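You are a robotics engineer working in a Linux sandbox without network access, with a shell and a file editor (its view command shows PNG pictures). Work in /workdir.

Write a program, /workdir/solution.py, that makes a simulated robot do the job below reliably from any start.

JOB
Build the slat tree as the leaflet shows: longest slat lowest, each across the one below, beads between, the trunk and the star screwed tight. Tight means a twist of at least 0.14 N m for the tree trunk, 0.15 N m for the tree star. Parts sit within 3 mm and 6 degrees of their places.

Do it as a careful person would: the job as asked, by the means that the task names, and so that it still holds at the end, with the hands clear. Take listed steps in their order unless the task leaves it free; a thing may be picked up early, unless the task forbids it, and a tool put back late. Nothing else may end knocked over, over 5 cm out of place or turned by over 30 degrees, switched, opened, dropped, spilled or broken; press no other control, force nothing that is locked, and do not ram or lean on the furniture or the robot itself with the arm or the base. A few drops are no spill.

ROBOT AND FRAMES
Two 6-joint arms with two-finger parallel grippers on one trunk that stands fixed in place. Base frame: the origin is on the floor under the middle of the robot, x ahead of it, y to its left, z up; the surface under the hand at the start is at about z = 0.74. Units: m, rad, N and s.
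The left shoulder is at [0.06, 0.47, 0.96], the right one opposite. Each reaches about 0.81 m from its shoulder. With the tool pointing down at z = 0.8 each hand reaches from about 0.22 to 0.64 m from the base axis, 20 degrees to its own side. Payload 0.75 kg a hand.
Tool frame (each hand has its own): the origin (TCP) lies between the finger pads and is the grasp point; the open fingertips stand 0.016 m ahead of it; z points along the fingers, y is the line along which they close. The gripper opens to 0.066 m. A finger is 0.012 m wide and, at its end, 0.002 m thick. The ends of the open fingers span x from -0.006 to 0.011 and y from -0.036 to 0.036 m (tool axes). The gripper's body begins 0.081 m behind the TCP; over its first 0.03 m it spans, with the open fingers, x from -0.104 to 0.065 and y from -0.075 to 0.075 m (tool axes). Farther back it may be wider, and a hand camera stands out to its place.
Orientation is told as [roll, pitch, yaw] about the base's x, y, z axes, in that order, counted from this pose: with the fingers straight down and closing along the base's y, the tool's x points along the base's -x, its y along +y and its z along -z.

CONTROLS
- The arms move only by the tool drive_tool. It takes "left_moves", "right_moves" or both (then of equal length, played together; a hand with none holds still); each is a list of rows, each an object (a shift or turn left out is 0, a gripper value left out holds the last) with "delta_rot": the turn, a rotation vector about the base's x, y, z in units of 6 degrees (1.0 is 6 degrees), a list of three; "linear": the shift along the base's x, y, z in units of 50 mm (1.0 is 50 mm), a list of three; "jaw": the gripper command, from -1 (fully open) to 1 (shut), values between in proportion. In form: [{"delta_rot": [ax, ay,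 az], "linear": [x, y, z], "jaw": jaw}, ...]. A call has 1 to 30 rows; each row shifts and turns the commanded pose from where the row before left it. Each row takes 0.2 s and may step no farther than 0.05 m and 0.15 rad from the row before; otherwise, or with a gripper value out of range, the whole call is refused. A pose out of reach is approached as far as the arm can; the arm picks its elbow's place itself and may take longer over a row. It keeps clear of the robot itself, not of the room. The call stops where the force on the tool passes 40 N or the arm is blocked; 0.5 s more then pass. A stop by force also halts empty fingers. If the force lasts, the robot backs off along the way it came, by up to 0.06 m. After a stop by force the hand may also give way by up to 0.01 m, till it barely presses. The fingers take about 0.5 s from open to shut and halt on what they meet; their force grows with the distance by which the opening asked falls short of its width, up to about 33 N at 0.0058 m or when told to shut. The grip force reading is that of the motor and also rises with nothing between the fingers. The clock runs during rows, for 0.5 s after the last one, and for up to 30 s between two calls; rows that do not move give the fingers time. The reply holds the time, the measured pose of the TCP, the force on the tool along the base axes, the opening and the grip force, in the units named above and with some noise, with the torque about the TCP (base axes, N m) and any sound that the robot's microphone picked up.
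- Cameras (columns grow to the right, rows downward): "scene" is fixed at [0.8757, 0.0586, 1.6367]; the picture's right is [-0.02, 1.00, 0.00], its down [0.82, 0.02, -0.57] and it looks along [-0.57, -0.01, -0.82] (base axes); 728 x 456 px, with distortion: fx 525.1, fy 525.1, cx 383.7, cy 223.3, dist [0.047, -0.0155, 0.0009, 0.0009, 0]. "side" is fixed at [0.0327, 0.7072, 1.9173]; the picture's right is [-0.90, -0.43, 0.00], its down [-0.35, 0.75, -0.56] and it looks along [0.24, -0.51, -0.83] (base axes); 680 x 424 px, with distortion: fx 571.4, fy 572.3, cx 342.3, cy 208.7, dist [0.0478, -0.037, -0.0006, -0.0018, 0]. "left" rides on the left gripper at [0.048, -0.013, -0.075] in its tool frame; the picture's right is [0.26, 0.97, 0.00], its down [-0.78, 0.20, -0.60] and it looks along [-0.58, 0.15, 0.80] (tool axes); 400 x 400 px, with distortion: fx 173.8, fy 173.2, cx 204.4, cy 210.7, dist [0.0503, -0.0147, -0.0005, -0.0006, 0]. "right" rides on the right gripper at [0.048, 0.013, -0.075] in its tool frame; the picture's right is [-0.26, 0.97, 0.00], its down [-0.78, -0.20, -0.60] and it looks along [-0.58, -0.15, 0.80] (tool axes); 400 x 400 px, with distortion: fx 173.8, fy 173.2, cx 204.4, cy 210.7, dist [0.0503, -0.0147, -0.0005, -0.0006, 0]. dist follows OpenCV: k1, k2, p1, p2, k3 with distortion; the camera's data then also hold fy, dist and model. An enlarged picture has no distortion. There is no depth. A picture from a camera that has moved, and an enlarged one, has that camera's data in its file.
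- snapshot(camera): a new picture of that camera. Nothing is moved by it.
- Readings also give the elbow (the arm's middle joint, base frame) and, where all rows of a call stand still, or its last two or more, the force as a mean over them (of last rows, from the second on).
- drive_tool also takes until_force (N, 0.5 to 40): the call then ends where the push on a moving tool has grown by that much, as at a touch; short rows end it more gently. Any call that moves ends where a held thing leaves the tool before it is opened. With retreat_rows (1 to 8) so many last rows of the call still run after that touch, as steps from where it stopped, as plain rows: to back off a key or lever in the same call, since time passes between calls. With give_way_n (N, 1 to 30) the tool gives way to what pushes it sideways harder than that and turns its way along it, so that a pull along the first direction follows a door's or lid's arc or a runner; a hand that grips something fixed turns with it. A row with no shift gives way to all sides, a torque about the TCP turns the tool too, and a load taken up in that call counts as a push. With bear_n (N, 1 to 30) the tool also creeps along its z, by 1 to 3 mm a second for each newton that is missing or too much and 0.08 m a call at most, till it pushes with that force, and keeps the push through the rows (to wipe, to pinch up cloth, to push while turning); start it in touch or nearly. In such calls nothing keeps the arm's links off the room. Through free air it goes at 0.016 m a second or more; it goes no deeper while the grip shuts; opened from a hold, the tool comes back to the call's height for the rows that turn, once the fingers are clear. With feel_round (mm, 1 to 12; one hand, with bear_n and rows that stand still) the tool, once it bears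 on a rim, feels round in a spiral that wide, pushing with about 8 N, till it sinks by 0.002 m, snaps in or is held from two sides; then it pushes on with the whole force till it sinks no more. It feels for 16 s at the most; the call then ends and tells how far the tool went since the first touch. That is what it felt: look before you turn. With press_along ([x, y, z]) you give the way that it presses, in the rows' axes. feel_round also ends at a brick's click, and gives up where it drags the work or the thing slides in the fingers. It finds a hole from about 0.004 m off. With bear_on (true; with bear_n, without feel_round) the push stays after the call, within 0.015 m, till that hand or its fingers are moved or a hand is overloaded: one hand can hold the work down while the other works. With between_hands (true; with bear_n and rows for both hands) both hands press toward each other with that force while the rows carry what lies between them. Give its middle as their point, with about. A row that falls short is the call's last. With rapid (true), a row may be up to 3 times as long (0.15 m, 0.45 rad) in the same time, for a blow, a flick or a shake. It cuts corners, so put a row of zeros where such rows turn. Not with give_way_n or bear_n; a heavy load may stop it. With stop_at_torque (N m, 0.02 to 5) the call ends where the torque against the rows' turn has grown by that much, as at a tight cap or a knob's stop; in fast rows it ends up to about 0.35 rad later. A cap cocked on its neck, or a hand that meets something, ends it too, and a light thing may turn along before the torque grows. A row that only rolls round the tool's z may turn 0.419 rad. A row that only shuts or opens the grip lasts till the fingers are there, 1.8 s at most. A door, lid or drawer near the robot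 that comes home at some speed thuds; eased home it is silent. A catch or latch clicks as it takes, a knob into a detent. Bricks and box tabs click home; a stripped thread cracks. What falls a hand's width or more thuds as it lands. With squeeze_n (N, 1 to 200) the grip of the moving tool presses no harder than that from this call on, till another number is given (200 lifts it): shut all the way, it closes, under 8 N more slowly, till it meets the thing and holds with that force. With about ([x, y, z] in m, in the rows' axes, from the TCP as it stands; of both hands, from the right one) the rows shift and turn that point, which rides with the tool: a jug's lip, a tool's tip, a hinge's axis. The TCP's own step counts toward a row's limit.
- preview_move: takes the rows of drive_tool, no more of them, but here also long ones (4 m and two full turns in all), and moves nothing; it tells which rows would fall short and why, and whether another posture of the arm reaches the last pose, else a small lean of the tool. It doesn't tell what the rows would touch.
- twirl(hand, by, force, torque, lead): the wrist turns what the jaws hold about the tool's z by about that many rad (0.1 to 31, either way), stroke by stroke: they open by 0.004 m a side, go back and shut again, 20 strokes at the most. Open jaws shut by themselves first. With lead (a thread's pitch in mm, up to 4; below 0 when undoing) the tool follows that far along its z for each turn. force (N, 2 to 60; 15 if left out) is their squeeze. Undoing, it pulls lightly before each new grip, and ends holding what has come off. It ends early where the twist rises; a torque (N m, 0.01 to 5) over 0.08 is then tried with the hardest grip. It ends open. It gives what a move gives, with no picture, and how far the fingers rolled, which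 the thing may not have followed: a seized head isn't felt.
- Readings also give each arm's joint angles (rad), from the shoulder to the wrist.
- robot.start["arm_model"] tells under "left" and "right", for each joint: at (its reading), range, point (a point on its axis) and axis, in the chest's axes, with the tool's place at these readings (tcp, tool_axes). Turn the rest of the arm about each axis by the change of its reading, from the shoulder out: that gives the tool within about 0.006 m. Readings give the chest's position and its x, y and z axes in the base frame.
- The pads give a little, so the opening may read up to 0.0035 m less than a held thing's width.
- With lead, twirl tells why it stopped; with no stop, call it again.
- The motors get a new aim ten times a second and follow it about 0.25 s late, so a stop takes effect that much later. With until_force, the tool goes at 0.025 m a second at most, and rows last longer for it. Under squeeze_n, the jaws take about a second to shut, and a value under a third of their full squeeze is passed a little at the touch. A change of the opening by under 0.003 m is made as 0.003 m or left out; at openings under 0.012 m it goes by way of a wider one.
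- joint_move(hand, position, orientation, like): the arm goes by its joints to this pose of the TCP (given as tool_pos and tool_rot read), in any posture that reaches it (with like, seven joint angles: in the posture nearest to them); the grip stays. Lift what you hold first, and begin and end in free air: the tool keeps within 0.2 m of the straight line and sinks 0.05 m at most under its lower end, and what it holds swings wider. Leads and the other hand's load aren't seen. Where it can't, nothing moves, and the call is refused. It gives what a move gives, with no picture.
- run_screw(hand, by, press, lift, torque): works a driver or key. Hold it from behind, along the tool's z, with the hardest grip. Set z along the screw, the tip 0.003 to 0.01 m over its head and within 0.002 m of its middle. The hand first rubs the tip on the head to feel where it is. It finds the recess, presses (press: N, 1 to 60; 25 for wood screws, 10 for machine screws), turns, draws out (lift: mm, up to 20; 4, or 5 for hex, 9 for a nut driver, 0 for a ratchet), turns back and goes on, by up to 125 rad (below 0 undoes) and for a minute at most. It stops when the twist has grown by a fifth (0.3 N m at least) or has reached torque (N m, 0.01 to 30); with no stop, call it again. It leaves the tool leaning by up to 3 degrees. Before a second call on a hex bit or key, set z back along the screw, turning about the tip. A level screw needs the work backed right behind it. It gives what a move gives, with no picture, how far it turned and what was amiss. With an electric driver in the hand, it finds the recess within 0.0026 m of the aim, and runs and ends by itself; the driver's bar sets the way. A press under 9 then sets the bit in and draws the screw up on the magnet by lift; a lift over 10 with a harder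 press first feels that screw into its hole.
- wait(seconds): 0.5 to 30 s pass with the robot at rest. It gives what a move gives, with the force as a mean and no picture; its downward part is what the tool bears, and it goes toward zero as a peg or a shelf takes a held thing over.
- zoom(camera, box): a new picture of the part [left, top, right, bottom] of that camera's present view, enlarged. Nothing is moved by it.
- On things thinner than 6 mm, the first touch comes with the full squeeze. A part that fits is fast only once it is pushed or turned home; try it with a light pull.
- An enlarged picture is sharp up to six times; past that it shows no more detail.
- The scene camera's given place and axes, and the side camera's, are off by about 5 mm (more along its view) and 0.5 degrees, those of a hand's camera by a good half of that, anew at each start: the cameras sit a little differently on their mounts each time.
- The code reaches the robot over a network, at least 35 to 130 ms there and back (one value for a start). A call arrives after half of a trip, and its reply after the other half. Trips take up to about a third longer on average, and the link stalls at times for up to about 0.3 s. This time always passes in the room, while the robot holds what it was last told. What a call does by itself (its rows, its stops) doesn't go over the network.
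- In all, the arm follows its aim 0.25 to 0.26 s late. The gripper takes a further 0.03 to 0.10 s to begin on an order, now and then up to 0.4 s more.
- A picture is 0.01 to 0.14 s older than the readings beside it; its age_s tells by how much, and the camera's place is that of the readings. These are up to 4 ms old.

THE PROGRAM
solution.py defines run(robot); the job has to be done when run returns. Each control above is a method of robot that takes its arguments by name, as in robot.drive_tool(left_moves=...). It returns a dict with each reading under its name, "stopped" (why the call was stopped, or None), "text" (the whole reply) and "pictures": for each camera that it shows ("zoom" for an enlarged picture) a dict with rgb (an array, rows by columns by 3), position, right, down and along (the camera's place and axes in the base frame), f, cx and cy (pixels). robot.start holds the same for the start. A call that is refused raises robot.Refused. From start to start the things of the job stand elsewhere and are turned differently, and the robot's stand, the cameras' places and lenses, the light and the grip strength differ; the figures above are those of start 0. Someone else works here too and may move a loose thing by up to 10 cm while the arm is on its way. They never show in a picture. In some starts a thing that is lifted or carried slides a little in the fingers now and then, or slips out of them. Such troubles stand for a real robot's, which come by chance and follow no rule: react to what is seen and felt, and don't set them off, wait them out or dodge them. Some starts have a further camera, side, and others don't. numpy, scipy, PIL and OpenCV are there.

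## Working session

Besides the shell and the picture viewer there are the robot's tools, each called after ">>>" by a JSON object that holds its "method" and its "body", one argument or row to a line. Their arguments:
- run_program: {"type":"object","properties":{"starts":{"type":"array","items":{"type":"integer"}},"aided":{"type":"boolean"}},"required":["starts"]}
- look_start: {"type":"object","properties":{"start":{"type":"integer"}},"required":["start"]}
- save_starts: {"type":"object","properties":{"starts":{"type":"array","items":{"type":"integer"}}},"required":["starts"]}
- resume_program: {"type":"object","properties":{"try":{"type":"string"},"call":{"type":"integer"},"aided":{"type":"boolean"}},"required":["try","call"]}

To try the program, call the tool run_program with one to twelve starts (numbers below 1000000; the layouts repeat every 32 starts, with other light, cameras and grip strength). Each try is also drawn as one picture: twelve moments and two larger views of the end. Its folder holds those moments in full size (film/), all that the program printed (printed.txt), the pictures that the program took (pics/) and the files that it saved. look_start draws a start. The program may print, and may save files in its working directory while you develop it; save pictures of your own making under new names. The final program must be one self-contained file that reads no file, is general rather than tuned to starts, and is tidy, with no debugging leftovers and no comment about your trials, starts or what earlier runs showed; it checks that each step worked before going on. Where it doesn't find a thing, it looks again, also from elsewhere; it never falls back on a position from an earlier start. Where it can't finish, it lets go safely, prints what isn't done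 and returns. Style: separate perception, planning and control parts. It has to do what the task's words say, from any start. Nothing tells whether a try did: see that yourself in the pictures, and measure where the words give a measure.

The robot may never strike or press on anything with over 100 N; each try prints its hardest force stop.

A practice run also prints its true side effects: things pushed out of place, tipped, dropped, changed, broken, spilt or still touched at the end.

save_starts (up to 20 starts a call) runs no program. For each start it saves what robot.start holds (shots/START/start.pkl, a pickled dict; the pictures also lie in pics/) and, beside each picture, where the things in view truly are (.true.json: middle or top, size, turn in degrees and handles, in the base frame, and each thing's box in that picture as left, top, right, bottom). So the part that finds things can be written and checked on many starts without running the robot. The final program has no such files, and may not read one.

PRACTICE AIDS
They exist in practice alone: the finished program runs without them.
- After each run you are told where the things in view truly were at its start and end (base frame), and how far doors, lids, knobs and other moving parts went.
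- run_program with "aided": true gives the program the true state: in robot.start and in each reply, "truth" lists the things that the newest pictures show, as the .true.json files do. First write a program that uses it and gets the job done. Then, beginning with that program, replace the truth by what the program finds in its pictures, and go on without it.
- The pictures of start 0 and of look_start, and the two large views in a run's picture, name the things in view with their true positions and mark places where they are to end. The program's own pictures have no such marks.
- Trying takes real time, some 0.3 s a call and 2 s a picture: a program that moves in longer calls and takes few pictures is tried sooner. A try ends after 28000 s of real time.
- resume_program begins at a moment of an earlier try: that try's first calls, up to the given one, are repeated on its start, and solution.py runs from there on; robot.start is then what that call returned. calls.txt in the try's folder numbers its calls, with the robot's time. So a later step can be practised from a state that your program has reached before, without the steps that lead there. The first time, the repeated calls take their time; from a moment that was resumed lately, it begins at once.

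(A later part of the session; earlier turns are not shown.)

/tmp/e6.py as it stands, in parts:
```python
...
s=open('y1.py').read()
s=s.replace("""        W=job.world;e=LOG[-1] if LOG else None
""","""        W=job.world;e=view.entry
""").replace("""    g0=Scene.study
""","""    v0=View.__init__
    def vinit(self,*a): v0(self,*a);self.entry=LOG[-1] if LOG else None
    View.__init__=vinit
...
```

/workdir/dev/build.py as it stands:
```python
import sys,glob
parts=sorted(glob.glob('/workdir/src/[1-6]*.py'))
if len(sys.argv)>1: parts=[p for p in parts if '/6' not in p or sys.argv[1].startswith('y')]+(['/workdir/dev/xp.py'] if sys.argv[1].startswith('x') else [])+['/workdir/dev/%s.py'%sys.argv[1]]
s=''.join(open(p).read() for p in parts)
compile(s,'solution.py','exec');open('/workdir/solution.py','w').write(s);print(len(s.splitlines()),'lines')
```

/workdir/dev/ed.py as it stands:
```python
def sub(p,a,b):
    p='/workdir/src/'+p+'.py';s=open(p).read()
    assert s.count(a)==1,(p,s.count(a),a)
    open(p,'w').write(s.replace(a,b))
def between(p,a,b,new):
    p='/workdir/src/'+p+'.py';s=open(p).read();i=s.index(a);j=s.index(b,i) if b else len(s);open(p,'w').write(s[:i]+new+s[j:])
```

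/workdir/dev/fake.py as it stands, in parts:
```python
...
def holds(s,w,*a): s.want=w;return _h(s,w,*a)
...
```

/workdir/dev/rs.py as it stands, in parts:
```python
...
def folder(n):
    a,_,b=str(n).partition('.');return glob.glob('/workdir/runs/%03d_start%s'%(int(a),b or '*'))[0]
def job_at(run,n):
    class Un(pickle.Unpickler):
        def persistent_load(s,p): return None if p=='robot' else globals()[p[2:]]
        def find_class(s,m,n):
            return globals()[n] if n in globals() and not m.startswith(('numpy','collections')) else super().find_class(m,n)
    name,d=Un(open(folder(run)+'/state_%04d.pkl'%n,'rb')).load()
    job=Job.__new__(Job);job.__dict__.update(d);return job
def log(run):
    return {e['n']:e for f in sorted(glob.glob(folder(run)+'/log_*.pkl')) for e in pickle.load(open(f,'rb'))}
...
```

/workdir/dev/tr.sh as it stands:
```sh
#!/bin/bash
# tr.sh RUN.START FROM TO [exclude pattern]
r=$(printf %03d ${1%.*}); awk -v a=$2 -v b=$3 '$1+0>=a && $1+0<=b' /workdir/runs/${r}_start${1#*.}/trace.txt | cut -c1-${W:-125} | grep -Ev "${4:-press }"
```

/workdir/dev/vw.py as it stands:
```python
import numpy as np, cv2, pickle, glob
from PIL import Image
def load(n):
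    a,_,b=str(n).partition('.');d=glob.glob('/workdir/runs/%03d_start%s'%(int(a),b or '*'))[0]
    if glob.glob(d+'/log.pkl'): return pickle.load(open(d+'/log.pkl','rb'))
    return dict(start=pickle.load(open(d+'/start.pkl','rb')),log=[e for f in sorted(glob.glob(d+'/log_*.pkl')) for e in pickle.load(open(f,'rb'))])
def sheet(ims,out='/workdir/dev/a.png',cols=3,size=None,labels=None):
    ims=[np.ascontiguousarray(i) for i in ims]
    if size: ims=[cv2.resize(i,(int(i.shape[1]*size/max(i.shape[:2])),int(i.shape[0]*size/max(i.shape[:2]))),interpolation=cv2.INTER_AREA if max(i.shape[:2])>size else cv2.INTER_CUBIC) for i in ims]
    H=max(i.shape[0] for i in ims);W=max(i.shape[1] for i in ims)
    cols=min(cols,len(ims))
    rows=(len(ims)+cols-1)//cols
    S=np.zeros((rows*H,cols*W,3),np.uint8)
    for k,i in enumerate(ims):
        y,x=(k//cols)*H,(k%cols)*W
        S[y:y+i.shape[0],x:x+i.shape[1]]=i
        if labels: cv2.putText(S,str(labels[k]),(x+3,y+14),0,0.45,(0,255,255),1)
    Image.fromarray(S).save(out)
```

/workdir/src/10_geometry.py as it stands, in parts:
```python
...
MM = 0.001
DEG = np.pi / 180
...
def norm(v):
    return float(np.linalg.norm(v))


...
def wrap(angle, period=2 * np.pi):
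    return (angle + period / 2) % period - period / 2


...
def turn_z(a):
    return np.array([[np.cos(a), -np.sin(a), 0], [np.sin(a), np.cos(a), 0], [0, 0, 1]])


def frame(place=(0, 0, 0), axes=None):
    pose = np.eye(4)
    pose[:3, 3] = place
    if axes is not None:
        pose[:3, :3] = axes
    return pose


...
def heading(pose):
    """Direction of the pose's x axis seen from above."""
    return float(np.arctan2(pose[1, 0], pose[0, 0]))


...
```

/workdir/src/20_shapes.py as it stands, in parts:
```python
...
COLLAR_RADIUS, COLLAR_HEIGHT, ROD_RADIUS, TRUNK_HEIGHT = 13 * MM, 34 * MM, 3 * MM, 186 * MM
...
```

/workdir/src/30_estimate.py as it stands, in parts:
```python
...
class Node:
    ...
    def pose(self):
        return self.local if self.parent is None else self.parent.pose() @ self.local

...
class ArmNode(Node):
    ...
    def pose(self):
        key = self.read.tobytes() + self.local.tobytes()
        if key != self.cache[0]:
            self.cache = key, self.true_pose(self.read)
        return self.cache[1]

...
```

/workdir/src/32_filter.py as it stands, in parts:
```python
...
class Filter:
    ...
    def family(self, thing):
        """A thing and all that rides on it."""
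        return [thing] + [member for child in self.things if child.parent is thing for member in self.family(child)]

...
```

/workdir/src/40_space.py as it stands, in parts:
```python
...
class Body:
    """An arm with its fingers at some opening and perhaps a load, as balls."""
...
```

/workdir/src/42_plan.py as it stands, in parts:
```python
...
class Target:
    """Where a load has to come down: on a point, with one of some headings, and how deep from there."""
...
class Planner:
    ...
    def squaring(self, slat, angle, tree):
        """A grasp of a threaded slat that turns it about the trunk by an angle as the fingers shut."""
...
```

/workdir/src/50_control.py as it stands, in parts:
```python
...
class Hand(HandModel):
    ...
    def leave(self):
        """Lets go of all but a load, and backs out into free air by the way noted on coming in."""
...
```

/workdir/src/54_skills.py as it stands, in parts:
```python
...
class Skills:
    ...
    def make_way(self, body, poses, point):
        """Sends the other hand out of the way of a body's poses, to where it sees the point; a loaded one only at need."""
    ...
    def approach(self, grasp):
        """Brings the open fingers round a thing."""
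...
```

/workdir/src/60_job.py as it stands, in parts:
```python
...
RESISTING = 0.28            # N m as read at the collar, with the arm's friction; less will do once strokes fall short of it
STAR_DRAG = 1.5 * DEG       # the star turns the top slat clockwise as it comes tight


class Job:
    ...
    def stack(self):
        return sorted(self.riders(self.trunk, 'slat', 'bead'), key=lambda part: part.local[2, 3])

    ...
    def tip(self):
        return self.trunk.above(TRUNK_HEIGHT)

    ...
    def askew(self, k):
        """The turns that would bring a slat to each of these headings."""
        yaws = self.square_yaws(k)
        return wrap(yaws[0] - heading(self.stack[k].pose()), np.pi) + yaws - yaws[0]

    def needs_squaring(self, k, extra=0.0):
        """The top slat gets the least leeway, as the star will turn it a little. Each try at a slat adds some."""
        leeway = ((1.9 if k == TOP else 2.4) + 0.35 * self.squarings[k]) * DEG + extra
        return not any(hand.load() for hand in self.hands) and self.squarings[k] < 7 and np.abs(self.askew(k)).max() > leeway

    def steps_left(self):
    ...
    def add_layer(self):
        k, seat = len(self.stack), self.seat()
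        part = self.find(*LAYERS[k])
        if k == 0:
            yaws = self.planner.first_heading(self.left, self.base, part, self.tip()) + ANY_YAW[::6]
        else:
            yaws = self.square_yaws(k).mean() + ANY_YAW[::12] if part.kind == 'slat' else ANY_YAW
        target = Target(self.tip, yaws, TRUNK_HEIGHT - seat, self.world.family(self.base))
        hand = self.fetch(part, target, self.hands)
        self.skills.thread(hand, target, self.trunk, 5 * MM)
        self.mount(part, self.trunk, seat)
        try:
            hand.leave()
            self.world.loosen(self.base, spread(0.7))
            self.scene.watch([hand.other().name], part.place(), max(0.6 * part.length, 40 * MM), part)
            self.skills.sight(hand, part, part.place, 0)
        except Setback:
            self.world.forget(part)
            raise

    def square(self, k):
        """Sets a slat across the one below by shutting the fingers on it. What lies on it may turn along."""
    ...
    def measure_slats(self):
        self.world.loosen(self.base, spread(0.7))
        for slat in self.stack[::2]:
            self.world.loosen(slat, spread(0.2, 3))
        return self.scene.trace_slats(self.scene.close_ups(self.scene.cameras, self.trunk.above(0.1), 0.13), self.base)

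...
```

```bash
cd /workdir/dev; cp -r ../src src_bak11; cat > e.py <<'EOF'
from ed import *
between('60_job','    def square(self, k):','    def measure_slats(self):','''    def square(self, first):
        """Sets a slat across the one below or, while the fingers can't get at it, a higher one that lies askew."""
        self.measure_slats()
        if not self.needs_squaring(first):
            return
        for k in filter(self.needs_squaring, range(first, len(self.stack), 2)):
            angle = self.askew(k).mean()
            grasp = self.planner.squaring(self.stack[k], np.clip(angle, -10 * DEG, 10 * DEG), self.world.family(self.base))
            if grasp:
                self.squarings[k] += 1 if abs(angle) < 12 * DEG else 0.25
                return self.turn_slat(k, grasp)
        self.squarings[first] += 1

    def turn_slat(self, k, grasp):
        """The fingers turn a threaded slat as they shut on it. What lies on it may turn along."""
        self.skills.make_way(Body(grasp.hand, grasp.opening), grasp.approach(), self.tip())
        self.skills.approach(grasp)
        if grasp.hand.holds(grasp.width):
            turned = frame(axes=turn_z(wrap(heading(grasp.hand.pose()) - heading(grasp.thing.pose()), np.pi)))
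            for part in self.stack[k:]:
                part.local = part.local @ turned
        grasp.hand.leave()
        self.measure_slats()

''')
EOF
python e.py; cat rs.py; cat sq3.py; cat y1.py | head -120
```

```text
"""offline: restore a job's state from a run and get at its logged pictures"""
from lib import *
def folder(n):
    a,_,b=str(n).partition('.');return glob.glob('/workdir/runs/%03d_start%s'%(int(a),b or '*'))[0]
def job_at(run,n):
    class Un(pickle.Unpickler):
        def persistent_load(s,p): return None if p=='robot' else globals()[p[2:]]
        def find_class(s,m,n):
            return globals()[n] if n in globals() and not m.startswith(('numpy','collections')) else super().find_class(m,n)
    name,d=Un(open(folder(run)+'/state_%04d.pkl'%n,'rb')).load()
    job=Job.__new__(Job);job.__dict__.update(d);return job
def log(run):
    return {e['n']:e for f in sorted(glob.glob(folder(run)+'/log_*.pkl')) for e in pickle.load(open(f,'rb'))}
def view_at(job,L,n):
    m=max(k for k in L if k<n and L[k]['kind']=='move')
    for h in job.hands: h.take_reply(L[m]['r'])
    return View(job.scene.cameras[L[n]['cam']],L[n]['pic'])
from rs import *
import sys,time
def squaring2(self, slat, angle, tree):
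    reach = slat.length / 2 - 16 * MM
    options = [Grasp(hand, slat, yaw, lean*DEG, offset) for hand in self.hands for yaw in (0, np.pi) for lean in range(-48,49,6)
               for offset in np.linspace(-reach,reach,11)]
    top = max(part.above(HOLDS[part.kind][3])[2] for part in tree)
    for grasp in options:
        grasp.local = frame(axes=turn_z(angle)) @ grasp.local
        grasp.hover = max(grasp.hover, top - slat.place()[2] + 20 * MM)
    return self.best_grasp(options, spared=[thing for thing in tree if thing.place()[2] < slat.place()[2]])
rng=np.random.default_rng(0)
for r in sys.argv[1:]:
  d=folder(r);ns=[int(l.split()[0]) for l in open(d+'/trace.txt') if l.split()[2:3] in(['add_layer'],['set_star'])]
  for n in ns:
    job=job_at(r,n);S=job.stack
    if len(S) not in(3,6,9): continue
    h0=heading(S[0].pose());b0=job.base.local;out=[];s0=S[2].local;t=[0,0]
    for h in range(-40,-8,2):
        job.base.local=shifted(b0,np.r_[rng.normal(size=2)*4*MM,0])@frame(axes=turn_z(h*DEG-h0));a=rng.choice([-5,5])*DEG
        S[2].local=s0@frame(axes=turn_z(-a));o=''
        for i,f in enumerate((Planner.squaring,squaring2)):
            t0=time.process_time();g=f(job.planner,S[2],a,job.world.family(job.base));o+=(g.hand.name[0] if g else '-');t[i]=max(t[i],time.process_time()-t0)
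        out.append(o)
    print(r,len(S),*out,np.round(t,1),flush=True)

# ---- dev wrapper: logging only ----
import pickle,time,traceback,os
np.set_printoptions(precision=1,suppress=True,linewidth=200)
LOG=[];REPLAY=None;STOP=None;RESUME=None;HOOK=None
import glob,io,sys
if os.path.exists('/workdir/dev/opt.py'): exec(open('/workdir/dev/opt.py').read())
def folder(n):
    a,_,b=str(n).partition('.');return glob.glob('/workdir/runs/%03d_start%s'%(int(a),b or '*'))[0]
class Halt(BaseException): pass
class Spy:
    def __init__(s,r):
        s.r=r;s.start=r.start;s.Refused=r.Refused;s.tag='';s.n=0;s.old=[];s.clock=0;s.depth=0;s.out=open('trace.txt','w');s.truth=None;s.skip=None
        if REPLAY:
            d=folder(REPLAY[0]);s.start=pickle.load(open(d+'/start.pkl','rb'))
            s.old=[e for f in sorted(glob.glob(d+'/log_*.pkl')) for e in pickle.load(open(f,'rb'))];s.old=([None]*(s.old[0]['n']-1)+s.old)[:REPLAY[1]]
    def say(s,*a): print('%4d %5.0f %s'%(s.n,s.clock,' '*s.depth),*a,file=s.out,flush=True)
    def __getattr__(s,n):
        def f(**k):
            if s.n<len(s.old):
                e=s.old[s.n];assert (e['kind']=='pic')==(n in('snapshot','zoom')),(s.n,n)
                r=e['r'] if e['kind']=='move' else dict(pictures={'zoom' if n=='zoom' else k['camera']:e['pic']},truth=e['truth'])
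                if s.n==len(s.old)-1: s.say('-- live from here')
            else: r=getattr(s.r,n)(**k)
            s.n+=1;s.clock=r.get('clock',s.clock)
            if n in('snapshot','zoom'): LOG.append(dict(kind='pic',tag=s.tag,cam=k['camera'],pic=list(r['pictures'].values())[0],truth=r.get('truth'),n=s.n));s.truth=r.get('truth')
            else:
                LOG.append(dict(kind='move',tag=s.tag,call=n,args=k,r={a:b for a,b in r.items() if a!='pictures'},n=s.n))
                odd=[l for l in r['text'].split('\n') if any(w in l.lower() for w in('sound','heard','thud','click','crack','short'))]
                if r['stopped'] or odd: s.say('!!',r['stopped'],odd)
            return r
        return f
def label(x):
    if isinstance(x,Hand): return x.name
    if isinstance(x,Thing): return x.kind+('%d'%round(x.length/MM) if x.length else '')
    if isinstance(x,Grasp): return 'G(%s %s lean%.0f off%.0f c%.2f)'%(x.hand.name,label(x.thing),x.style[1]/DEG,x.style[2]/MM,x.cost)
    if isinstance(x,(float,np.floating)): return '%.3g'%x
    if isinstance(x,(int,str,bool,np.bool_)): return str(x)
    if isinstance(x,np.ndarray) and x.shape==(4,4): return str((x[:3,3]/MM).round().astype(int))
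    return ''
NAMES={'tree slat':'slat','barrel bead':'bead','cast stone base':'base','tree trunk':'trunk','tree star':'star','trunk holder':'holder'}
def instrument(spy,job):
    def wrapm(cls,name,after=None):
        g=getattr(cls,name)
        def f(self,*a,**k):
            spy.say(name,*[l for l in map(label,a) if l]);spy.depth+=1;old=spy.tag;spy.tag=name
            try:
                r=g(self,*a,**k)
                if after: spy.say('=',after(self,a,r))
                return r
            except Setback as e:
                if not hasattr(e,'said'): e.said=1;spy.say('SETBACK',e)
                raise
            finally: spy.depth-=1;spy.tag=old
        setattr(cls,name,f)
    inv=lambda s,a,r:' '.join('%s(%d,%d)'%(label(t),t.credit,len(t.witnesses)) for t in s.world.things)
    for n in 'survey look_again'.split(): wrapm(Job,n,inv)
    for n in 'recover inspect_top check_slats locate_tree place_base set_trunk screw_trunk add_layer square set_star screw_star check_tree clear_hands put_aside'.split():
        if hasattr(Job,n): wrapm(Job,n)
    def wrapq(cls,name,after):
        g=getattr(cls,name)
        def f(self,*a,**k):
            r=g(self,*a,**k);spy.say(name,after(self,a,r));return r
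        setattr(cls,name,f)
    wrapm(Skills,'pick',lambda s,a,r:('gap %.1f'%(a[0].hand.gap/MM),'in hand',str((a[0].thing.local[:3,3]-a[0].grip[:3,3])/MM),str(turn_vector(a[0].thing.local[:3,:3]@a[0].grip[:3,:3].T)/DEG)))
    for n in 'set_down thread hold_down regrip draw'.split(): wrapm(Skills,n)
    wrapm(Skills,'wrench',lambda s,a,r:r)
    wrapq(Skills,'line_up',lambda s,a,r:(r,str(a[0].miss(a[1](0),a[0].load().local[:3,3])/MM)))
    def wraps(name,after):
        g=getattr(Skills,name)
        def f(*a):
            r=g(*a);spy.say(name,after(a,r));return r
        setattr(Skills,name,staticmethod(f))
    wraps('stroke',lambda a,r:(r,a[0].twist,'q6 %.2f'%a[0].arm.read[5],'z %.1f'%(a[1].local[2,3]/MM)))
    wraps('spin',lambda a,r:(r,a[0].twist,'gap %.1f'%(a[0].gap/MM),'z %.1f'%(job.trunk.local[2,3]/MM)))
    wrapq(Hand,'press',lambda s,a,r:'%s %s lag %s z %.1f'%(s.name,a[0]/MM,s.lag/MM,(s.load() or s.tool).place()[2]/MM))
    wrapq(Hand,'roll',lambda s,a,r:'%.2f %s %s q6 %.2f'%(a[0],r,s.twist,s.arm.read[5]))
    wrapq(Scene,'relocate',lambda s,a,r:r)
    wrapq(Skills,'enter',lambda s,a,r:(r,str((a[0].load().place()-a[2].point())/MM)))
    wrapq(Job,'measure_slats',lambda s,a,r:' '.join('%.1f/%.1f'%tuple(-s.askew(k)/DEG) for k in range(2,len(s.stack),2)))
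    wrapq(Hand,'holds',lambda s,a,r:(r,s.gap))
    def record(view,sightings):
        W=job.world;e=view.entry
        if e and e['kind']=='pic':
            e.update(campose=view.camera.pose(),white=view.camera.white,things=[(t.kind,t.length,t.pose()) for t in W.things],tools=[(h.pose(),h.gap) for h in W.hands])
    v0=View.__init__
    def vinit(self,*a): v0(self,*a);self.entry=LOG[-1] if LOG else None
    View.__init__=vinit
    g0=Scene.study
    def study(self,view):
        t0=time.process_time();b=view.camera.pose();S=g0(self,view);d=inverse(b)@view.camera.pose();record(view,S)
        spy.say('. %s%s %.1fmm %.1fdeg'%(view.camera.name[:2],'z' if view.lens.distortion is None else '',norm(d[:3,3])/MM,norm(turn_vector(d[:3,:3]))/DEG),' '.join('%s%d%s'%(t.kind[:2].upper() if q.missing else t.kind[:2],min(9,q.share*10),'' if q.missing else '!' if q.amiss else '' if q.seen else '?') for t,q in S.items() if q.points>=8),'%.1fs'%(time.process_time()-t0))
        return S
    Scene.study=study
    for n in('measure','take_stock'):
        def mk(g):
            def f(self,view,*a):
                r=g(self,view,*a)
                for v in (view if isinstance(view,list) else [view]):
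                    if v: record(v,None)
                return r
            return f
        setattr(Scene,n,mk(getattr(Scene,n)))
    p0=Job.attempt
    def attempt(self,name,step):
        if STOP and STOP in name: raise Halt()
        with open('state_%04d.pkl'%spy.n,'wb') as f: Pk(f).dump((name,job.__dict__))
        def traced():
            try: step()
            except Setback as e:
                if not hasattr(e,'said'): spy.say('SETBACK',e)
                raise
            except Exception: spy.say('CRASH',traceback.format_exc()[-1500:]);print('CRASH');raise
        return p0(self,name,traced)
    Job.attempt=attempt
    r0=Scene.refit
    def refit(self,views,S,thing,slack):
        p=thing.pose();r0(self,views,S,thing,slack);d=inverse(p)@thing.pose()
        if norm(d[:3,3])>1e-6: spy.say('  REFIT',label(thing),'%.1fmm %.1fdeg'%(norm(d[:3,3])/MM,norm(turn_vector(d[:3,:3]))/DEG))
    Scene.refit=refit
```

```bash
cd /workdir/dev; python build.py >/dev/null; cat > sq4.py <<'EOF'
from rs import *
import sys
for r in sys.argv[1:]:
  d=folder(r);ns=[int(l.split()[0]) for l in open(d+'/trace.txt') if l.split()[2:3] in(['add_layer'],['set_star'])]
  for n in ns:
    if len(job_at(r,n).stack)!=6: continue
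    for spin in (57,-57):
        job=job_at(r,n);S=job.stack;out=[]
        S[2].local=S[2].local@frame(axes=turn_z(5*DEG));S[4].local=S[4].local@frame(axes=turn_z(spin*DEG))
        job.measure_slats=lambda:None
        def turn_slat(k,g):
            a=np.clip(job.askew(k).mean(),-10*DEG,10*DEG);out.append('%d%s'%(k,g.hand.name[0]))
            for p in job.stack[k:]: p.local=p.local@frame(axes=turn_z(a))
        job.turn_slat=turn_slat
        while job.steps_left()[0][0].startswith('set slat'): job.steps_left()[0][1]()
        print(r,spin,*out,dict(job.squarings),[np.round(job.askew(k)/DEG,1) for k in(2,4)],flush=True)
EOF
head -20 lib.py; time python sq4.py 45.237 45.242 45.243
```

```text
import glob,pickle,sys,numpy as np,cv2
from vw import load,sheet
for _f in sorted(glob.glob('/workdir/src/[1-6]*.py')): exec(compile(open(_f).read(),_f,'exec'))
np.set_printoptions(precision=2,suppress=True,linewidth=200)
def overlay(W,view,things=None,scale=1,fingers=False,gamma=0.75):
    im=(255*np.clip(view.rgb/255,0,1)**gamma).astype(np.uint8)
    if scale!=1: im=cv2.resize(im,None,fx=scale,fy=scale,interpolation=cv2.INTER_CUBIC)
    im=np.ascontiguousarray(im)
    def dot(p,c): cv2.circle(im,tuple(int(v) for v in np.round((p+.5)*scale-.5)),1 if scale>1 or view.lens.focal[0]>400 else 0,c,-1)
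    for t in W.traces(view,W.things if things is None else things):
        for p in view.pixels(carry(t.thing.pose(),t.points)): dot(p,(255,0,255) if t.piece.paint!='red' else (0,255,255))
    if fingers:
        for h in W.hands:
            for f in h.fingers:
                for s in f.solids:
                    for p in view.pixels(carry(f.pose(),outline(view,f,s)[0])): dot(p,(255,255,0))
    return im
def from_truth(W,truth,flat=0.4,yaw=0.4):
    for t in truth:
        n=t['name'];z=TABLE_Z;L=0
45.237 57 4r 2l 4r 4r 4r 4l {4: 1.25, 2: 1} [array([-0., -0.]), array([-2.1, -2.1])]
45.237 -57 4l 2l 4l 4l 4l 4l 4l {4: 2.25, 2: 1} [array([-0., -0.]), array([1.9, 1.9])]
45.242 57 4r 2l 4r 4l 4l 4l {4: 3.0, 2: 1} [array([-0., -0.]), array([-0.9, -0.9])]
45.242 -57 4r 2l 4l 4l 4l 4l 4l {4: 2.5, 2: 1} [array([-0., -0.]), array([3.1, 3.1])]
45.243 57 4r 2l 4r 4r 4r 4l {4: 1.25, 2: 1} [array([-0., -0.]), array([-2.5, -2.5])]
45.243 -57 4r 2l 4l 4l 4l 4l 4l {4: 2.25, 2: 1} [array([-0., -0.]), array([1.5, 1.5])]
real	0m6.897s
user	0m6.812s
sys	0m0.076s
```

```bash
cd /workdir; ls runs/044_start237*; sed -n 555,620p runs/044_start237*/calls.txt | cut -c1-220; ls /tmp/pics237 | wc -l
```

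```text
calls.txt
film
film.png
printed.txt
solution.py
555 902.9 s zoom
556 903.9 s snapshot
557 904.7 s zoom
558 904.8 s zoom
559 904.9 s zoom
560 905.0 s zoom
561 911.1 s zoom
562 911.2 s zoom
563 911.3 s zoom
564 911.4 s zoom
565 914.1 s zoom
566 914.2 s zoom
567 914.3 s zoom
568 914.4 s zoom
569 916.8 s zoom
570 916.8 s zoom
571 916.9 s zoom
572 917.1 s zoom
573 919.6 s zoom
574 919.7 s zoom
575 919.8 s zoom
576 919.9 s zoom
577 922.3 s zoom
578 922.4 s zoom
579 922.5 s zoom
580 922.6 s zoom
581 925.2 s zoom
582 925.3 s zoom
583 925.4 s zoom
584 925.6 s zoom
585 928.1 s zoom
586 928.1 s zoom
587 928.2 s zoom
588 928.4 s zoom
589 934.9 s drive_tool
590 935.7 s drive_tool
591 939.4 s drive_tool
592 939.4 s snapshot
593 944.2 s drive_tool
594 944.2 s snapshot
595 946.5 s drive_tool
596 948.1 s drive_tool
597 949.5 s drive_tool
598 950.5 s drive_tool
599 951.5 s drive_tool
600 955.0 s drive_tool
601 955.1 s zoom
602 955.2 s zoom
603 955.3 s zoom
604 957.5 s zoom
605 957.5 s zoom
606 957.6 s zoom
607 961.1 s drive_tool
608 963.1 s drive_tool
609 963.1 s snapshot
610 967.9 s drive_tool
611 968.0 s snapshot
612 971.0 s drive_tool
613 972.6 s drive_tool
614 974.0 s drive_tool
615 975.0 s drive_tool
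616 976.0 s drive_tool
617 979.6 s drive_tool
618 979.6 s zoom
619 979.7 s zoom
620 979.8 s zoom
928
```

```bash
cd /workdir; ls /tmp/pics237 | sed 's/\..*//' | awk -F_ '$1>=556 && $1<=616' | sort -u | tr '\n' ' '; echo; sed -n 490,560p runs/044_start237*/calls.txt | awk '{printf "%s:%s:%s  ",$1,$2,substr($4,1,5)}'; cat dev/vw.py
```

```text
564_zoom 565_left 569_right 571_right 577_right 578_zoom 580_right 581_zoom 585_zoom 586_zoom 587_zoom 589_zoom 598_zoom 599_zoom 608_zoom 609_right 610_zoom 611_zoom 612_zoom 613_zoom 614_zoom 615_zoom 616_zoom 
490:801.9:zoom  491:802.0:zoom  492:805.6:drive  493:805.7:zoom  494:807.2:drive  495:808.4:drive  496:809.6:drive  497:811.0:drive  498:812.1:drive  499:813.5:drive  500:814.9:drive  501:816.3:drive  502:816.4:zoom  503:816.5:zoom  504:820.4:drive  505:823.2:drive  506:826.0:drive  507:828.8:drive  508:830.2:drive  509:831.8:drive  510:832.7:drive  511:836.5:drive  512:836.6:zoom  513:837.0:snaps  514:842.8:drive  515:843.6:drive  516:846.6:drive  517:846.7:snaps  518:849.1:drive  519:849.2:snaps  520:851.2:drive  521:852.8:drive  522:854.2:drive  523:856.0:drive  524:858.0:drive  525:858.0:snaps  526:858.4:zoom  527:863.9:drive  528:864.0:snaps  529:864.4:zoom  530:867.3:drive  531:868.7:drive  532:869.9:drive  533:869.9:zoom  534:870.0:zoom  535:870.1:zoom  536:872.3:drive  537:872.4:zoom  538:873.8:drive  539:875.2:drive  540:876.4:drive  541:877.8:drive  542:879.2:drive  543:880.6:drive  544:881.9:drive  545:882.0:zoom  546:882.1:zoom  547:886.0:drive  548:888.8:drive  549:891.6:drive  550:894.3:drive  551:896.1:drive  552:898.2:drive  553:899.2:drive  554:902.8:drive  555:902.9:zoom  556:903.9:snaps  557:904.7:zoom  558:904.8:zoom  559:904.9:zoom  560:905.0:zoom  import numpy as np, cv2, pickle, glob
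from PIL import Image
def load(n):
    a,_,b=str(n).partition('.');d=glob.glob('/workdir/runs/%03d_start%s'%(int(a),b or '*'))[0]
    if glob.glob(d+'/log.pkl'): return pickle.load(open(d+'/log.pkl','rb'))
    return dict(start=pickle.load(open(d+'/start.pkl','rb')),log=[e for f in sorted(glob.glob(d+'/log_*.pkl')) for e in pickle.load(open(f,'rb'))])
def sheet(ims,out='/workdir/dev/a.png',cols=3,size=None,labels=None):
    ims=[np.ascontiguousarray(i) for i in ims]
    if size: ims=[cv2.resize(i,(int(i.shape[1]*size/max(i.shape[:2])),int(i.shape[0]*size/max(i.shape[:2]))),interpolation=cv2.INTER_AREA if max(i.shape[:2])>size else cv2.INTER_CUBIC) for i in ims]
    H=max(i.shape[0] for i in ims);W=max(i.shape[1] for i in ims)
    cols=min(cols,len(ims))
    rows=(len(ims)+cols-1)//cols
    S=np.zeros((rows*H,cols*W,3),np.uint8)
    for k,i in enumerate(ims):
        y,x=(k//cols)*H,(k%cols)*W
        S[y:y+i.shape[0],x:x+i.shape[1]]=i
        if labels: cv2.putText(S,str(labels[k]),(x+3,y+14),0,0.45,(0,255,255),1)
    Image.fromarray(S).save(out)
```

```bash
cd /workdir/dev; python - <<'EOF'
from vw import *
names='564_zoom 565_left 569_right 571_right 577_right 578_zoom 580_right 581_zoom 585_zoom 586_zoom 587_zoom 589_zoom 598_zoom 599_zoom 608_zoom 609_right'.split()
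sheet([np.array(Image.open('/tmp/pics237/%s.png'%n).convert('RGB')) for n in names],cols=4,size=380,labels=names)
EOF
grep -n "def thread" -A75 ../src/54_skills.py
```

```text
177:    def thread(self, hand, target, pin, entry):
178-        """Lowers a load's hole over a pin, by the entry at least, and on as far as the hand has room."""
179-        load, base = hand.load(), pin.root()
180-        goal, depth = self.carry_over(hand, target, np.array([-15, 22 * hand.side, 0]) * MM)
181-        self.world.loosen(base, spread(0.5))
182-        self.sight(hand, pin, lambda: (target.point() + load.place()) / 2, 45 * MM)
183-        doubt = self.world.doubt(load, pin, target.point())
184-        for offset in np.array([0, 0, 0, 2.5, -2.5]) * MM:
185-            target.offset = offset * doubt
186-            if self.line_up(hand, goal, target, base) and self.enter(hand, goal, target, base, entry):
187-                break
188-            hand.ease()
189-            if strain(hand.joints_for(goal(0))) == np.inf:
190-                raise Setback(f'the {load.kind} has slid so that its pin is out of reach')
191-        else:
192-            raise Setback(f'the {load.kind} does not go over its pin')
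193-        while target.screwed and hand.lag[2] > -8 * MM and target.sunk(load) < 14 * MM:
194-            hand.press(-3 * MM * UP)
195-        while target.sunk(load) < depth - 3 * MM:
196-            before = target.sunk(load)
197-            hand.press(hand.miss(goal(-min(depth - 1 * MM, before + 20 * MM)), load.local[:3, 3]))
198-            if target.sunk(load) < before + 3 * MM:
199-                break
200-
201-    def hold_down(self, hand, base, yaw, lean):
202-        """Presses the base on the table so that it cannot turn."""
203-        self.make_way(Body(hand, PRESS_GAP), press_approach(base, yaw, lean), base.place())
204-        hand.leave()
205-        hand.grip(PRESS_GAP)
206-        self.travel(hand, press_approach(base, yaw, lean)[0])
207-        self.sight(hand, base, lambda: base.above(STUD_TOP))
208-        poses = press_approach(base, yaw, lean)
209-        hand.way_out, hand.opening = poses[1::-1], 0
210-        hand.slide(poses[1])
211-        for pose in poses[2:]:
212-            hand.sink(pose)
213-        hand.bear(*HOLDING_DOWN)
214-        self.world.loosen(base, spread(1))
215-        self.world.loosen(hand.tool, spread(1, 0.3, 1, 0.3))
216-        self.sight(hand, base, lambda: base.above(STUD_TOP))
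217-        self.check_hold(hand, base)
218-
219-    @staticmethod
220-    def check_hold(hand, base):
221-        tips = carry(hand.pose(), PRESSING_TIPS) - base.above(BASE_HEIGHT)
222-        if abs(tips[2]) > 6 * MM or not 18 * MM < norm(tips[:2]) < 42 * MM:
223-            raise Setback('the fingertips are not on the base')
224-
225-    @staticmethod
226-    def spin(hand, end):
227-        """Turns the trunk clockwise by its rod, up to a reading of the wrist. Tells whether it resisted.
228-
229-        The thin rod then rolls out of the pads, as it would under a push.
230-        """
231-        hand.bear(0)
232-        start = hand.arm.read[5]
233-        for reading in np.linspace(start, end, 5)[1:]:
234-            if hand.roll(reading - hand.arm.read[5], 0.11, stop_at_torque=0.2) or hand.gap < 0.5 * ROD_RADIUS:
235-                return True
236-        return False
237-
238-    @staticmethod
239-    def stroke(hand, star, end):
240-        """Presses on the star and turns it clockwise, up to a reading of the wrist. Tells whether it came tight."""
241-        before, tight = hand.arm.read[5], False
242-        for _ in range(4):
243-            if tight or hand.arm.read[5] > end - 0.15:
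244-                break
245-            hand.bear(10 * MM)
246-            if hand.roll(end - hand.arm.read[5], 0.11, stop_at_torque=0.2) or hand.twist > 0.13:
247-                hand.other().bear(*HOLDING_DOWN)
248-                hand.bear(10 * MM)
249-                tight = any(hand.roll(0.04) or hand.twist >= TIGHT for _ in range(8))
250-        hand.ease()
251-        star.local = star.local @ frame(axes=turn_z(before - hand.arm.read[5]))
252-        return tight
```

View /workdir/dev/a.png

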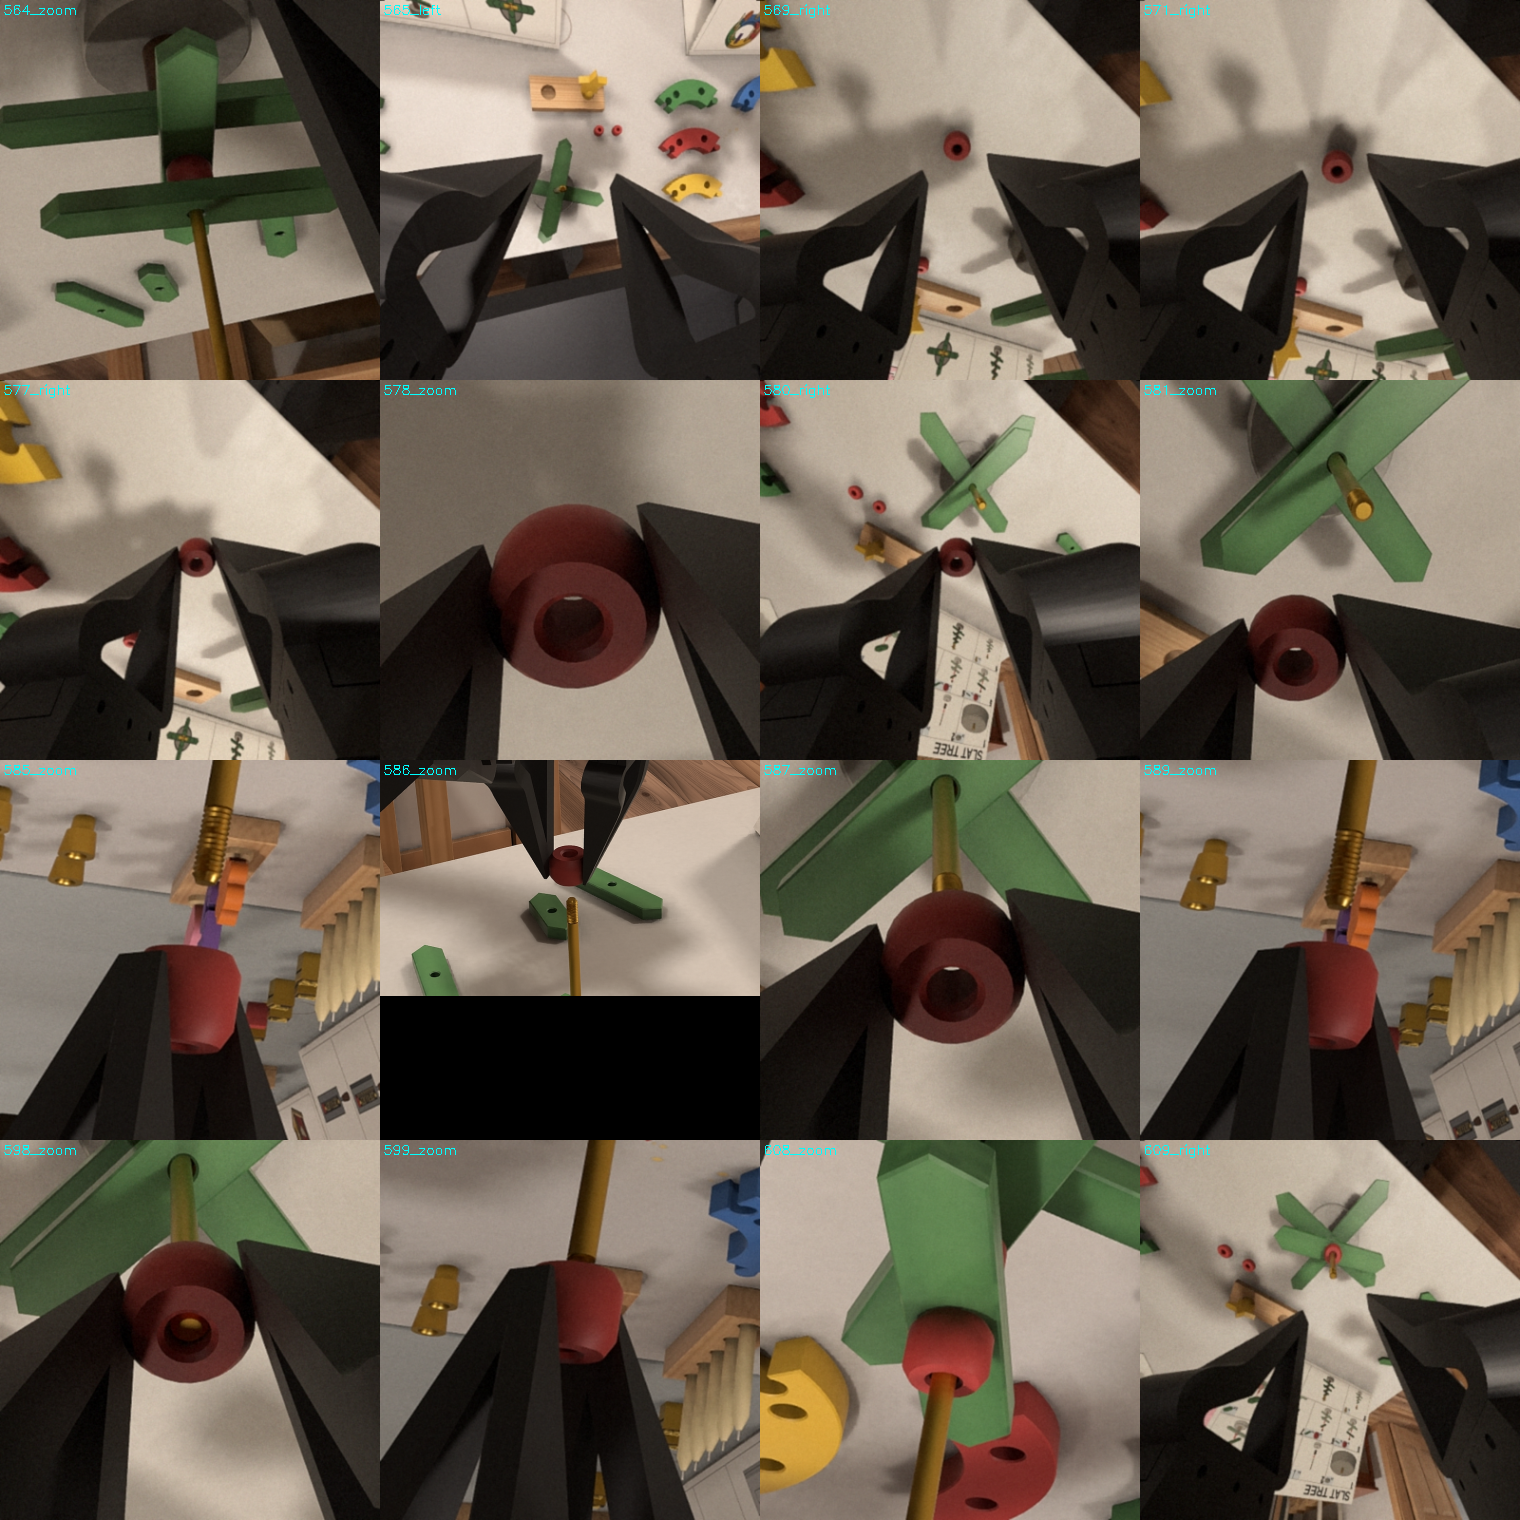

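```bash
cd /workdir/dev; cat st2.py | head -30; ./tr.sh 2>/dev/null; cd ..; grep -n "def leave" -B2 -A22 src/50_control.py; grep -n "def press" -A16 src/50_control.py; grep -n "add_layer" runs/045_start237*/trace.txt | head -12
```

```text
from rs import *
import sys,os,re
for r in sys.argv[1:]:
 for d in sorted(glob.glob('../runs/%03d_start%s'%(int(r.split('.')[0]),(r+'.*').split('.')[1]))):
  r='%d.%s'%(int(d[8:11]),d.split('start')[1])
  T=open(d+'/trace.txt').read().split('\n')
  ns=[int(l.split()[0]) for l in T if l.split()[2:3]==['stroke']]
  tot=0
  i0=[i for i,l in enumerate(T) if l.split()[2:3]==['set_star']]
  if not ns: continue
  L=log(r);out=[]
  for n in [ns[0]-6]+ns:
    for m in range(n,n+30):
        e=L.get(m)
        if e and e['kind']=='pic' and e.get('truth'):
            Tr=e['truth'];g=lambda nm:[(round(t['centre'][2]*1000),t['yaw']) for t in Tr if t['name'].endswith(nm)]
            sl=[x for x in sorted(g('slat')) if x[0]>790]
            if len(sl)<6: continue
            out.append('%d'%round((sl[5][1]-sl[0][1]+45)%90-45));break
  q=[l for l in T if l.split()[2:3]==['stroke']][-1]
  r0=[l.split()[3] for l in T if l.split()[2:3]==['roll'] and int(l.split()[0])<=ns[0] and int(l.split()[0])>ns[0]-6]
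  print(r,len(ns),' '.join(out),'|',r0,re.findall(r"q6 \S+|z \S+",q))
149-        return stopped
150-
151:    def leave(self):
152-        """Lets go of all but a load, and backs out into free air by the way noted on coming in."""
153-        self.ease()
154-        if self.way_out:
155-            if not self.load() and self.gap < self.opening - 3 * MM:
156-                self.grip(self.opening)
157-            way, self.way_out = self.way_out, []
158-            self.slide(*way)
115:    def press(self, shift):
116-        """Moves the command on against what the tool may touch; the soft joints make that a push."""
117-        before = self.tool.place()
118-        self.lag = self.lag + shift
119-        self.nudge(shift)
120-        self.lag = self.lag - (self.tool.place() - before)
121-
122-    def bear(self, depth, slope=0.0):
123-        """Presses down, and by the slope forward, with the command about so far below the tool."""
124-        way = slope * unit(self.pose()[:3, 2] * (1, 1, 0)) - UP
125-        for _ in range(3):
126-            if abs(depth + self.lag[2]) > 3 * MM:
127-                self.press(min(depth + self.lag[2], 12 * MM) * way)
128-
129-    def ease(self):
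130-        lag, self.lag = self.lag, np.zeros(3)
131-        if norm(lag) > 2 * MM:
230: 313   511  add_layer
267: 360   592  add_layer
298: 403   656  add_layer
340: 456   732  add_layer
373: 505   804  add_layer
418: 550   880  add_layer
462: 592   945  add_layer
510: 634  1012  add_layer
559: 677  1075  add_layer
590: 717  1136  add_layer
623: 755  1189  add_layer
```

```bash
cd /workdir/dev; cat > bd1.py <<'EOF'
from rs import *
import sys,os,re
rows=[]
for r in sys.argv[1:]:
 for d in sorted(glob.glob('../runs/%03d_start%s'%(int(r.split('.')[0]),(r+'.*').split('.')[1]))):
  r='%d.%s'%(int(d[8:11]),d.split('start')[1])
  T=open(d+'/trace.txt').read().split('\n');L=log(r)
  def tru(n,step):
    for m in range(n,n+40*step,step):
        e=L.get(m)
        if e and e['kind']=='pic' and e.get('truth'):
            return e['truth']
  def tree(Tr):
    t=[x for x in Tr if x['name']=='tree trunk']
    if not t: return None
    c=np.array(t[0]['centre'][:2])
    return sorted([(x['centre'][2],x['yaw']) for x in Tr if x['name'].endswith('slat') and norm(np.array(x['centre'][:2])-c)<.005])
  for i,l in enumerate(T):
    w=l.split()
    if w[2:3]==['thread'] and 'bead' in ''.join(T[max(0,i-30):i+1]).rsplit('pick',1)[-1][:30]:
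        j=i+1;P=[]
        while j<len(T) and (len(T[j])-len(T[j][11:].lstrip()))>(len(l)-len(l[11:].lstrip())):
            if T[j].split()[2]=='press': P.append(T[j])
            j+=1
        if not P: continue
        n=int(P[-1].split()[0]);a,b=tru(n,-1),tru(n+1,1)
        if not a or not b: continue
        a,b=tree(a),tree(b)
        if not a or not b or len(a)!=len(b): continue
        z=float(P[-1].split()[-1]);lag=re.findall(r'lag \[(.*?)\]',P[-1])[0].split()
        rows.append((r,n,len(a),round(z-a[-1][0]*1000,1),round((b[-1][1]-a[-1][1]+90)%180-90,1),float(lag[2])))
pickle.dump(rows,open('bd1.pkl','wb'))
A=np.array([x[2:] for x in rows]);print(len(A),np.percentile(A[:,1],[0,5,25,50,75,95]))
for x in rows:
    if abs(x[4])>=1: print(x)
for lo,hi in((-9,4),(4,5),(5,6),(6,7),(7,8),(8,10),(10,15),(15,40),(40,200)):
    m=(A[:,1]>=lo)&(A[:,1]<hi)
    if m.any(): print(lo,hi,m.sum(),np.abs(A[m,2]).mean().round(2),np.abs(A[m,2]).max(),A[m,3].mean().round(1))
EOF
time python bd1.py 37 38 41 42 43 45; grep -n "SLAT_HEIGHT\|BEAD_HEIGHT" ../src/20_shapes.py | head -4
```

```text
356 [ 5.2   5.78  6.7   7.8  26.4  53.7 ]
('37.158', 364, 2, 7.9, 3.0, -3.0)
('37.159', 573, 4, 6.8, -1.0, -11.9)
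('37.161', 587, 3, 8.0, -1.0, -16.5)
('37.162', 404, 2, 26.2, 1.0, -13.4)
('37.163', 585, 3, 6.6, -1.0, -15.3)
('37.163', 677, 4, 5.8, 1.0, -13.6)
('37.164', 330, 1, 52.5, -1.0, -16.2)
('37.164', 516, 3, 8.6, -1.0, -11.7)
('37.168', 304, 1, 62.2, -1.0, -11.7)
('37.168', 587, 4, 6.8, -1.0, -11.0)
('38.170', 364, 1, 52.8, -1.0, -12.0)
('38.170', 455, 2, 24.8, -1.0, -13.9)
('38.171', 303, 1, 52.7, -1.0, 0.1)
('38.172', 271, 1, 52.7, -1.0, -13.3)
('38.173', 364, 1, 51.9, 2.0, -6.2)
('38.173', 662, 4, 7.0, -1.0, -1.2)
('38.174', 327, 1, 55.2, 1.0, -14.0)
('38.174', 620, 4, 8.5, 1.0, -11.9)
('38.175', 399, 1, 53.2, -1.0, -13.9)
('38.175', 579, 3, 7.3, 1.0, -13.3)
('38.175', 765, 5, 5.4, -9.0, -2.3)
('38.176', 373, 1, 53.2, -1.0, -14.7)
('38.176', 544, 3, 6.9, 1.0, -14.7)
('38.176', 704, 5, 8.7, -1.0, -8.6)
('38.177', 371, 1, 53.6, 1.0, -14.9)
('38.177', 461, 2, 24.8, -1.0, -13.2)
('38.177', 656, 4, 7.0, 1.0, -14.0)
('38.178', 639, 4, 6.8, 1.0, -11.2)
('38.179', 418, 2, 24.8, 1.0, -14.8)
('38.179', 507, 3, 8.1, -1.0, -13.1)
('38.180', 329, 1, 53.1, -1.0, -11.0)
('38.180', 503, 3, 7.4, -1.0, -15.2)
('38.180', 593, 4, 8.7, 1.0, -9.8)
('38.181', 410, 2, 35.0, -1.0, -13.3)
('38.181', 497, 3, 7.0, 1.0, -13.4)
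('38.181', 657, 5, 6.9, 1.0, -8.1)
('41.194', 300, 1, 54.3, -1.0, -16.9)
('41.197', 425, 1, 53.3, -1.0, -10.4)
('41.198', 341, 1, 53.2, 1.0, -12.9)
('41.199', 316, 1, 53.5, -1.0, -10.3)
('41.199', 408, 2, 26.3, -1.0, -11.5)
('41.199', 495, 3, 5.9, 1.0, -12.3)
('41.201', 391, 1, 52.6, -1.0, -15.5)
('41.202', 456, 2, 26.5, -1.0, -14.1)
('41.204', 291, 1, 52.7, 1.0, -12.4)
('41.204', 380, 2, 25.0, 1.0, -10.8)
('41.204', 551, 4, 9.2, -1.0, -1.9)
('41.216', 646, 4, 6.3, -1.0, -11.5)
('42.205', 355, 1, 53.9, 1.0, -15.3)
('42.206', 657, 5, 7.9, 1.0, -7.8)
('42.207', 432, 2, 26.1, -1.0, -14.4)
('42.207', 520, 3, 6.5, 1.0, -1.5)
('42.208', 343, 1, 53.6, -1.0, -17.4)
('42.208', 432, 2, 26.2, -2.0, -16.2)
('42.208', 518, 3, 7.6, -1.0, -15.8)
('42.209', 604, 4, 9.2, 1.0, -11.5)
('42.210', 379, 1, 52.5, 1.0, -12.3)
('42.211', 388, 1, 52.8, 1.0, -13.8)
('42.211', 607, 3, 7.2, -1.0, -15.3)
('42.213', 503, 3, 5.6, -1.0, -11.7)
('42.214', 433, 1, 53.7, 1.0, -14.5)
('42.214', 624, 3, 6.8, -1.0, -13.3)
('42.215', 310, 1, 53.6, -1.0, -14.2)
('42.215', 535, 3, 7.5, 1.0, -16.7)
('42.229', 670, 3, 6.8, -1.0, -12.2)
('42.229', 855, 5, 7.8, -1.0, -7.0)
('43.217', 374, 1, 61.7, 1.0, -10.3)
('43.218', 401, 1, 53.5, 1.0, -9.1)
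('43.218', 775, 5, 5.6, -1.0, -14.4)
('43.219', 377, 1, 52.7, -1.0, -10.5)
('43.220', 284, 1, 52.8, -2.0, -13.9)
('43.220', 544, 4, 6.8, 1.0, -15.8)
('43.222', 483, 3, 7.9, 1.0, -10.8)
('43.223', 725, 4, 6.2, 1.0, -11.7)
('43.224', 322, 1, 54.0, -2.0, -16.7)
('43.224', 411, 2, 5.6, 1.0, -0.4)
('43.224', 601, 4, 8.7, 1.0, -12.9)
('43.224', 682, 5, 6.7, -1.0, -13.3)
('43.225', 334, 1, 52.9, 1.0, -14.1)
('43.226', 459, 2, 24.9, -1.0, -16.8)
('43.227', 612, 3, 7.3, 1.0, -12.0)
('43.228', 548, 3, 7.5, 1.0, -12.5)
('45.237', 398, 1, 54.5, 2.0, -15.6)
('45.242', 446, 2, 25.9, 1.0, -14.3)
('45.242', 746, 5, 7.4, -1.0, -14.4)
('45.244', 433, 2, 25.0, -1.0, -15.9)
('45.244', 522, 3, 8.5, -1.0, -13.8)
('45.244', 693, 5, 6.3, 1.0, -7.4)
('45.245', 394, 1, 51.8, -1.0, -14.9)
('45.245', 504, 2, 24.7, -1.0, -14.2)
('45.245', 594, 3, 5.8, -1.0, -8.9)
('45.245', 684, 4, 7.8, 1.0, -10.0)
('45.247', 314, 1, 54.7, -1.0, -15.9)
('45.247', 602, 4, 6.2, 1.0, -12.8)
('45.249', 525, 3, 7.8, -1.0, -13.7)
('45.251', 358, 1, 51.9, 1.0, -13.2)
('45.251', 449, 2, 5.4, 3.0, -4.7)
5 6 29 0.62 9.0 -6.9
6 7 92 0.16 1.0 -8.6
7 8 71 0.27 3.0 -9.1
8 10 31 0.32 1.0 -9.2
15 40 62 0.24 2.0 -11.4
40 200 71 0.52 2.0 -11.7
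10:SLAT_WIDTH, SLAT_HEIGHT, HOLE_RADIUS = 23.6 * MM, 10.8 * MM, 3.5 * MM
11:BEAD_RADIUS, BEAD_HEIGHT = 10.3 * MM, 14.8 * MM
100:    for z, inset in ((0, 0.6 * MM), (0.6 * MM, 0), (SLAT_HEIGHT - 0.6 * MM, 0), (SLAT_HEIGHT, 0.6 * MM)):
104:    return [Plank(np.concatenate(layers), 'green', waist=(0, 10 * MM - length / 2, length / 2 - 10 * MM))] + hole(SLAT_HEIGHT, 'green')
real	0m23.622s
user	0m13.231s
sys	0m4.854s
```

```bash
cd /workdir/dev; cat > e.py <<'EOF'
from ed import *
sub('60_job',"""STAR_DRAG = 1.5 * DEG       # the star turns the top slat clockwise as it comes tight
""","""STAR_DRAG = 1.5 * DEG       # the star turns the top slat clockwise as it comes tight
BEAD_DROP = 4 * MM          # a bead is let go this far over its seat, so that the fingers can't drag the slat below
""")
sub('60_job',"""        target = Target(self.tip, yaws, TRUNK_HEIGHT - seat, self.world.family(self.base))
""","""        depth = TRUNK_HEIGHT - seat - BEAD_DROP * (part.kind == 'bead')
        target = Target(self.tip, yaws, depth, self.world.family(self.base))
""")
EOF
python e.py; cat opt.py; python build.py y1
```

```text
2918 lines
```

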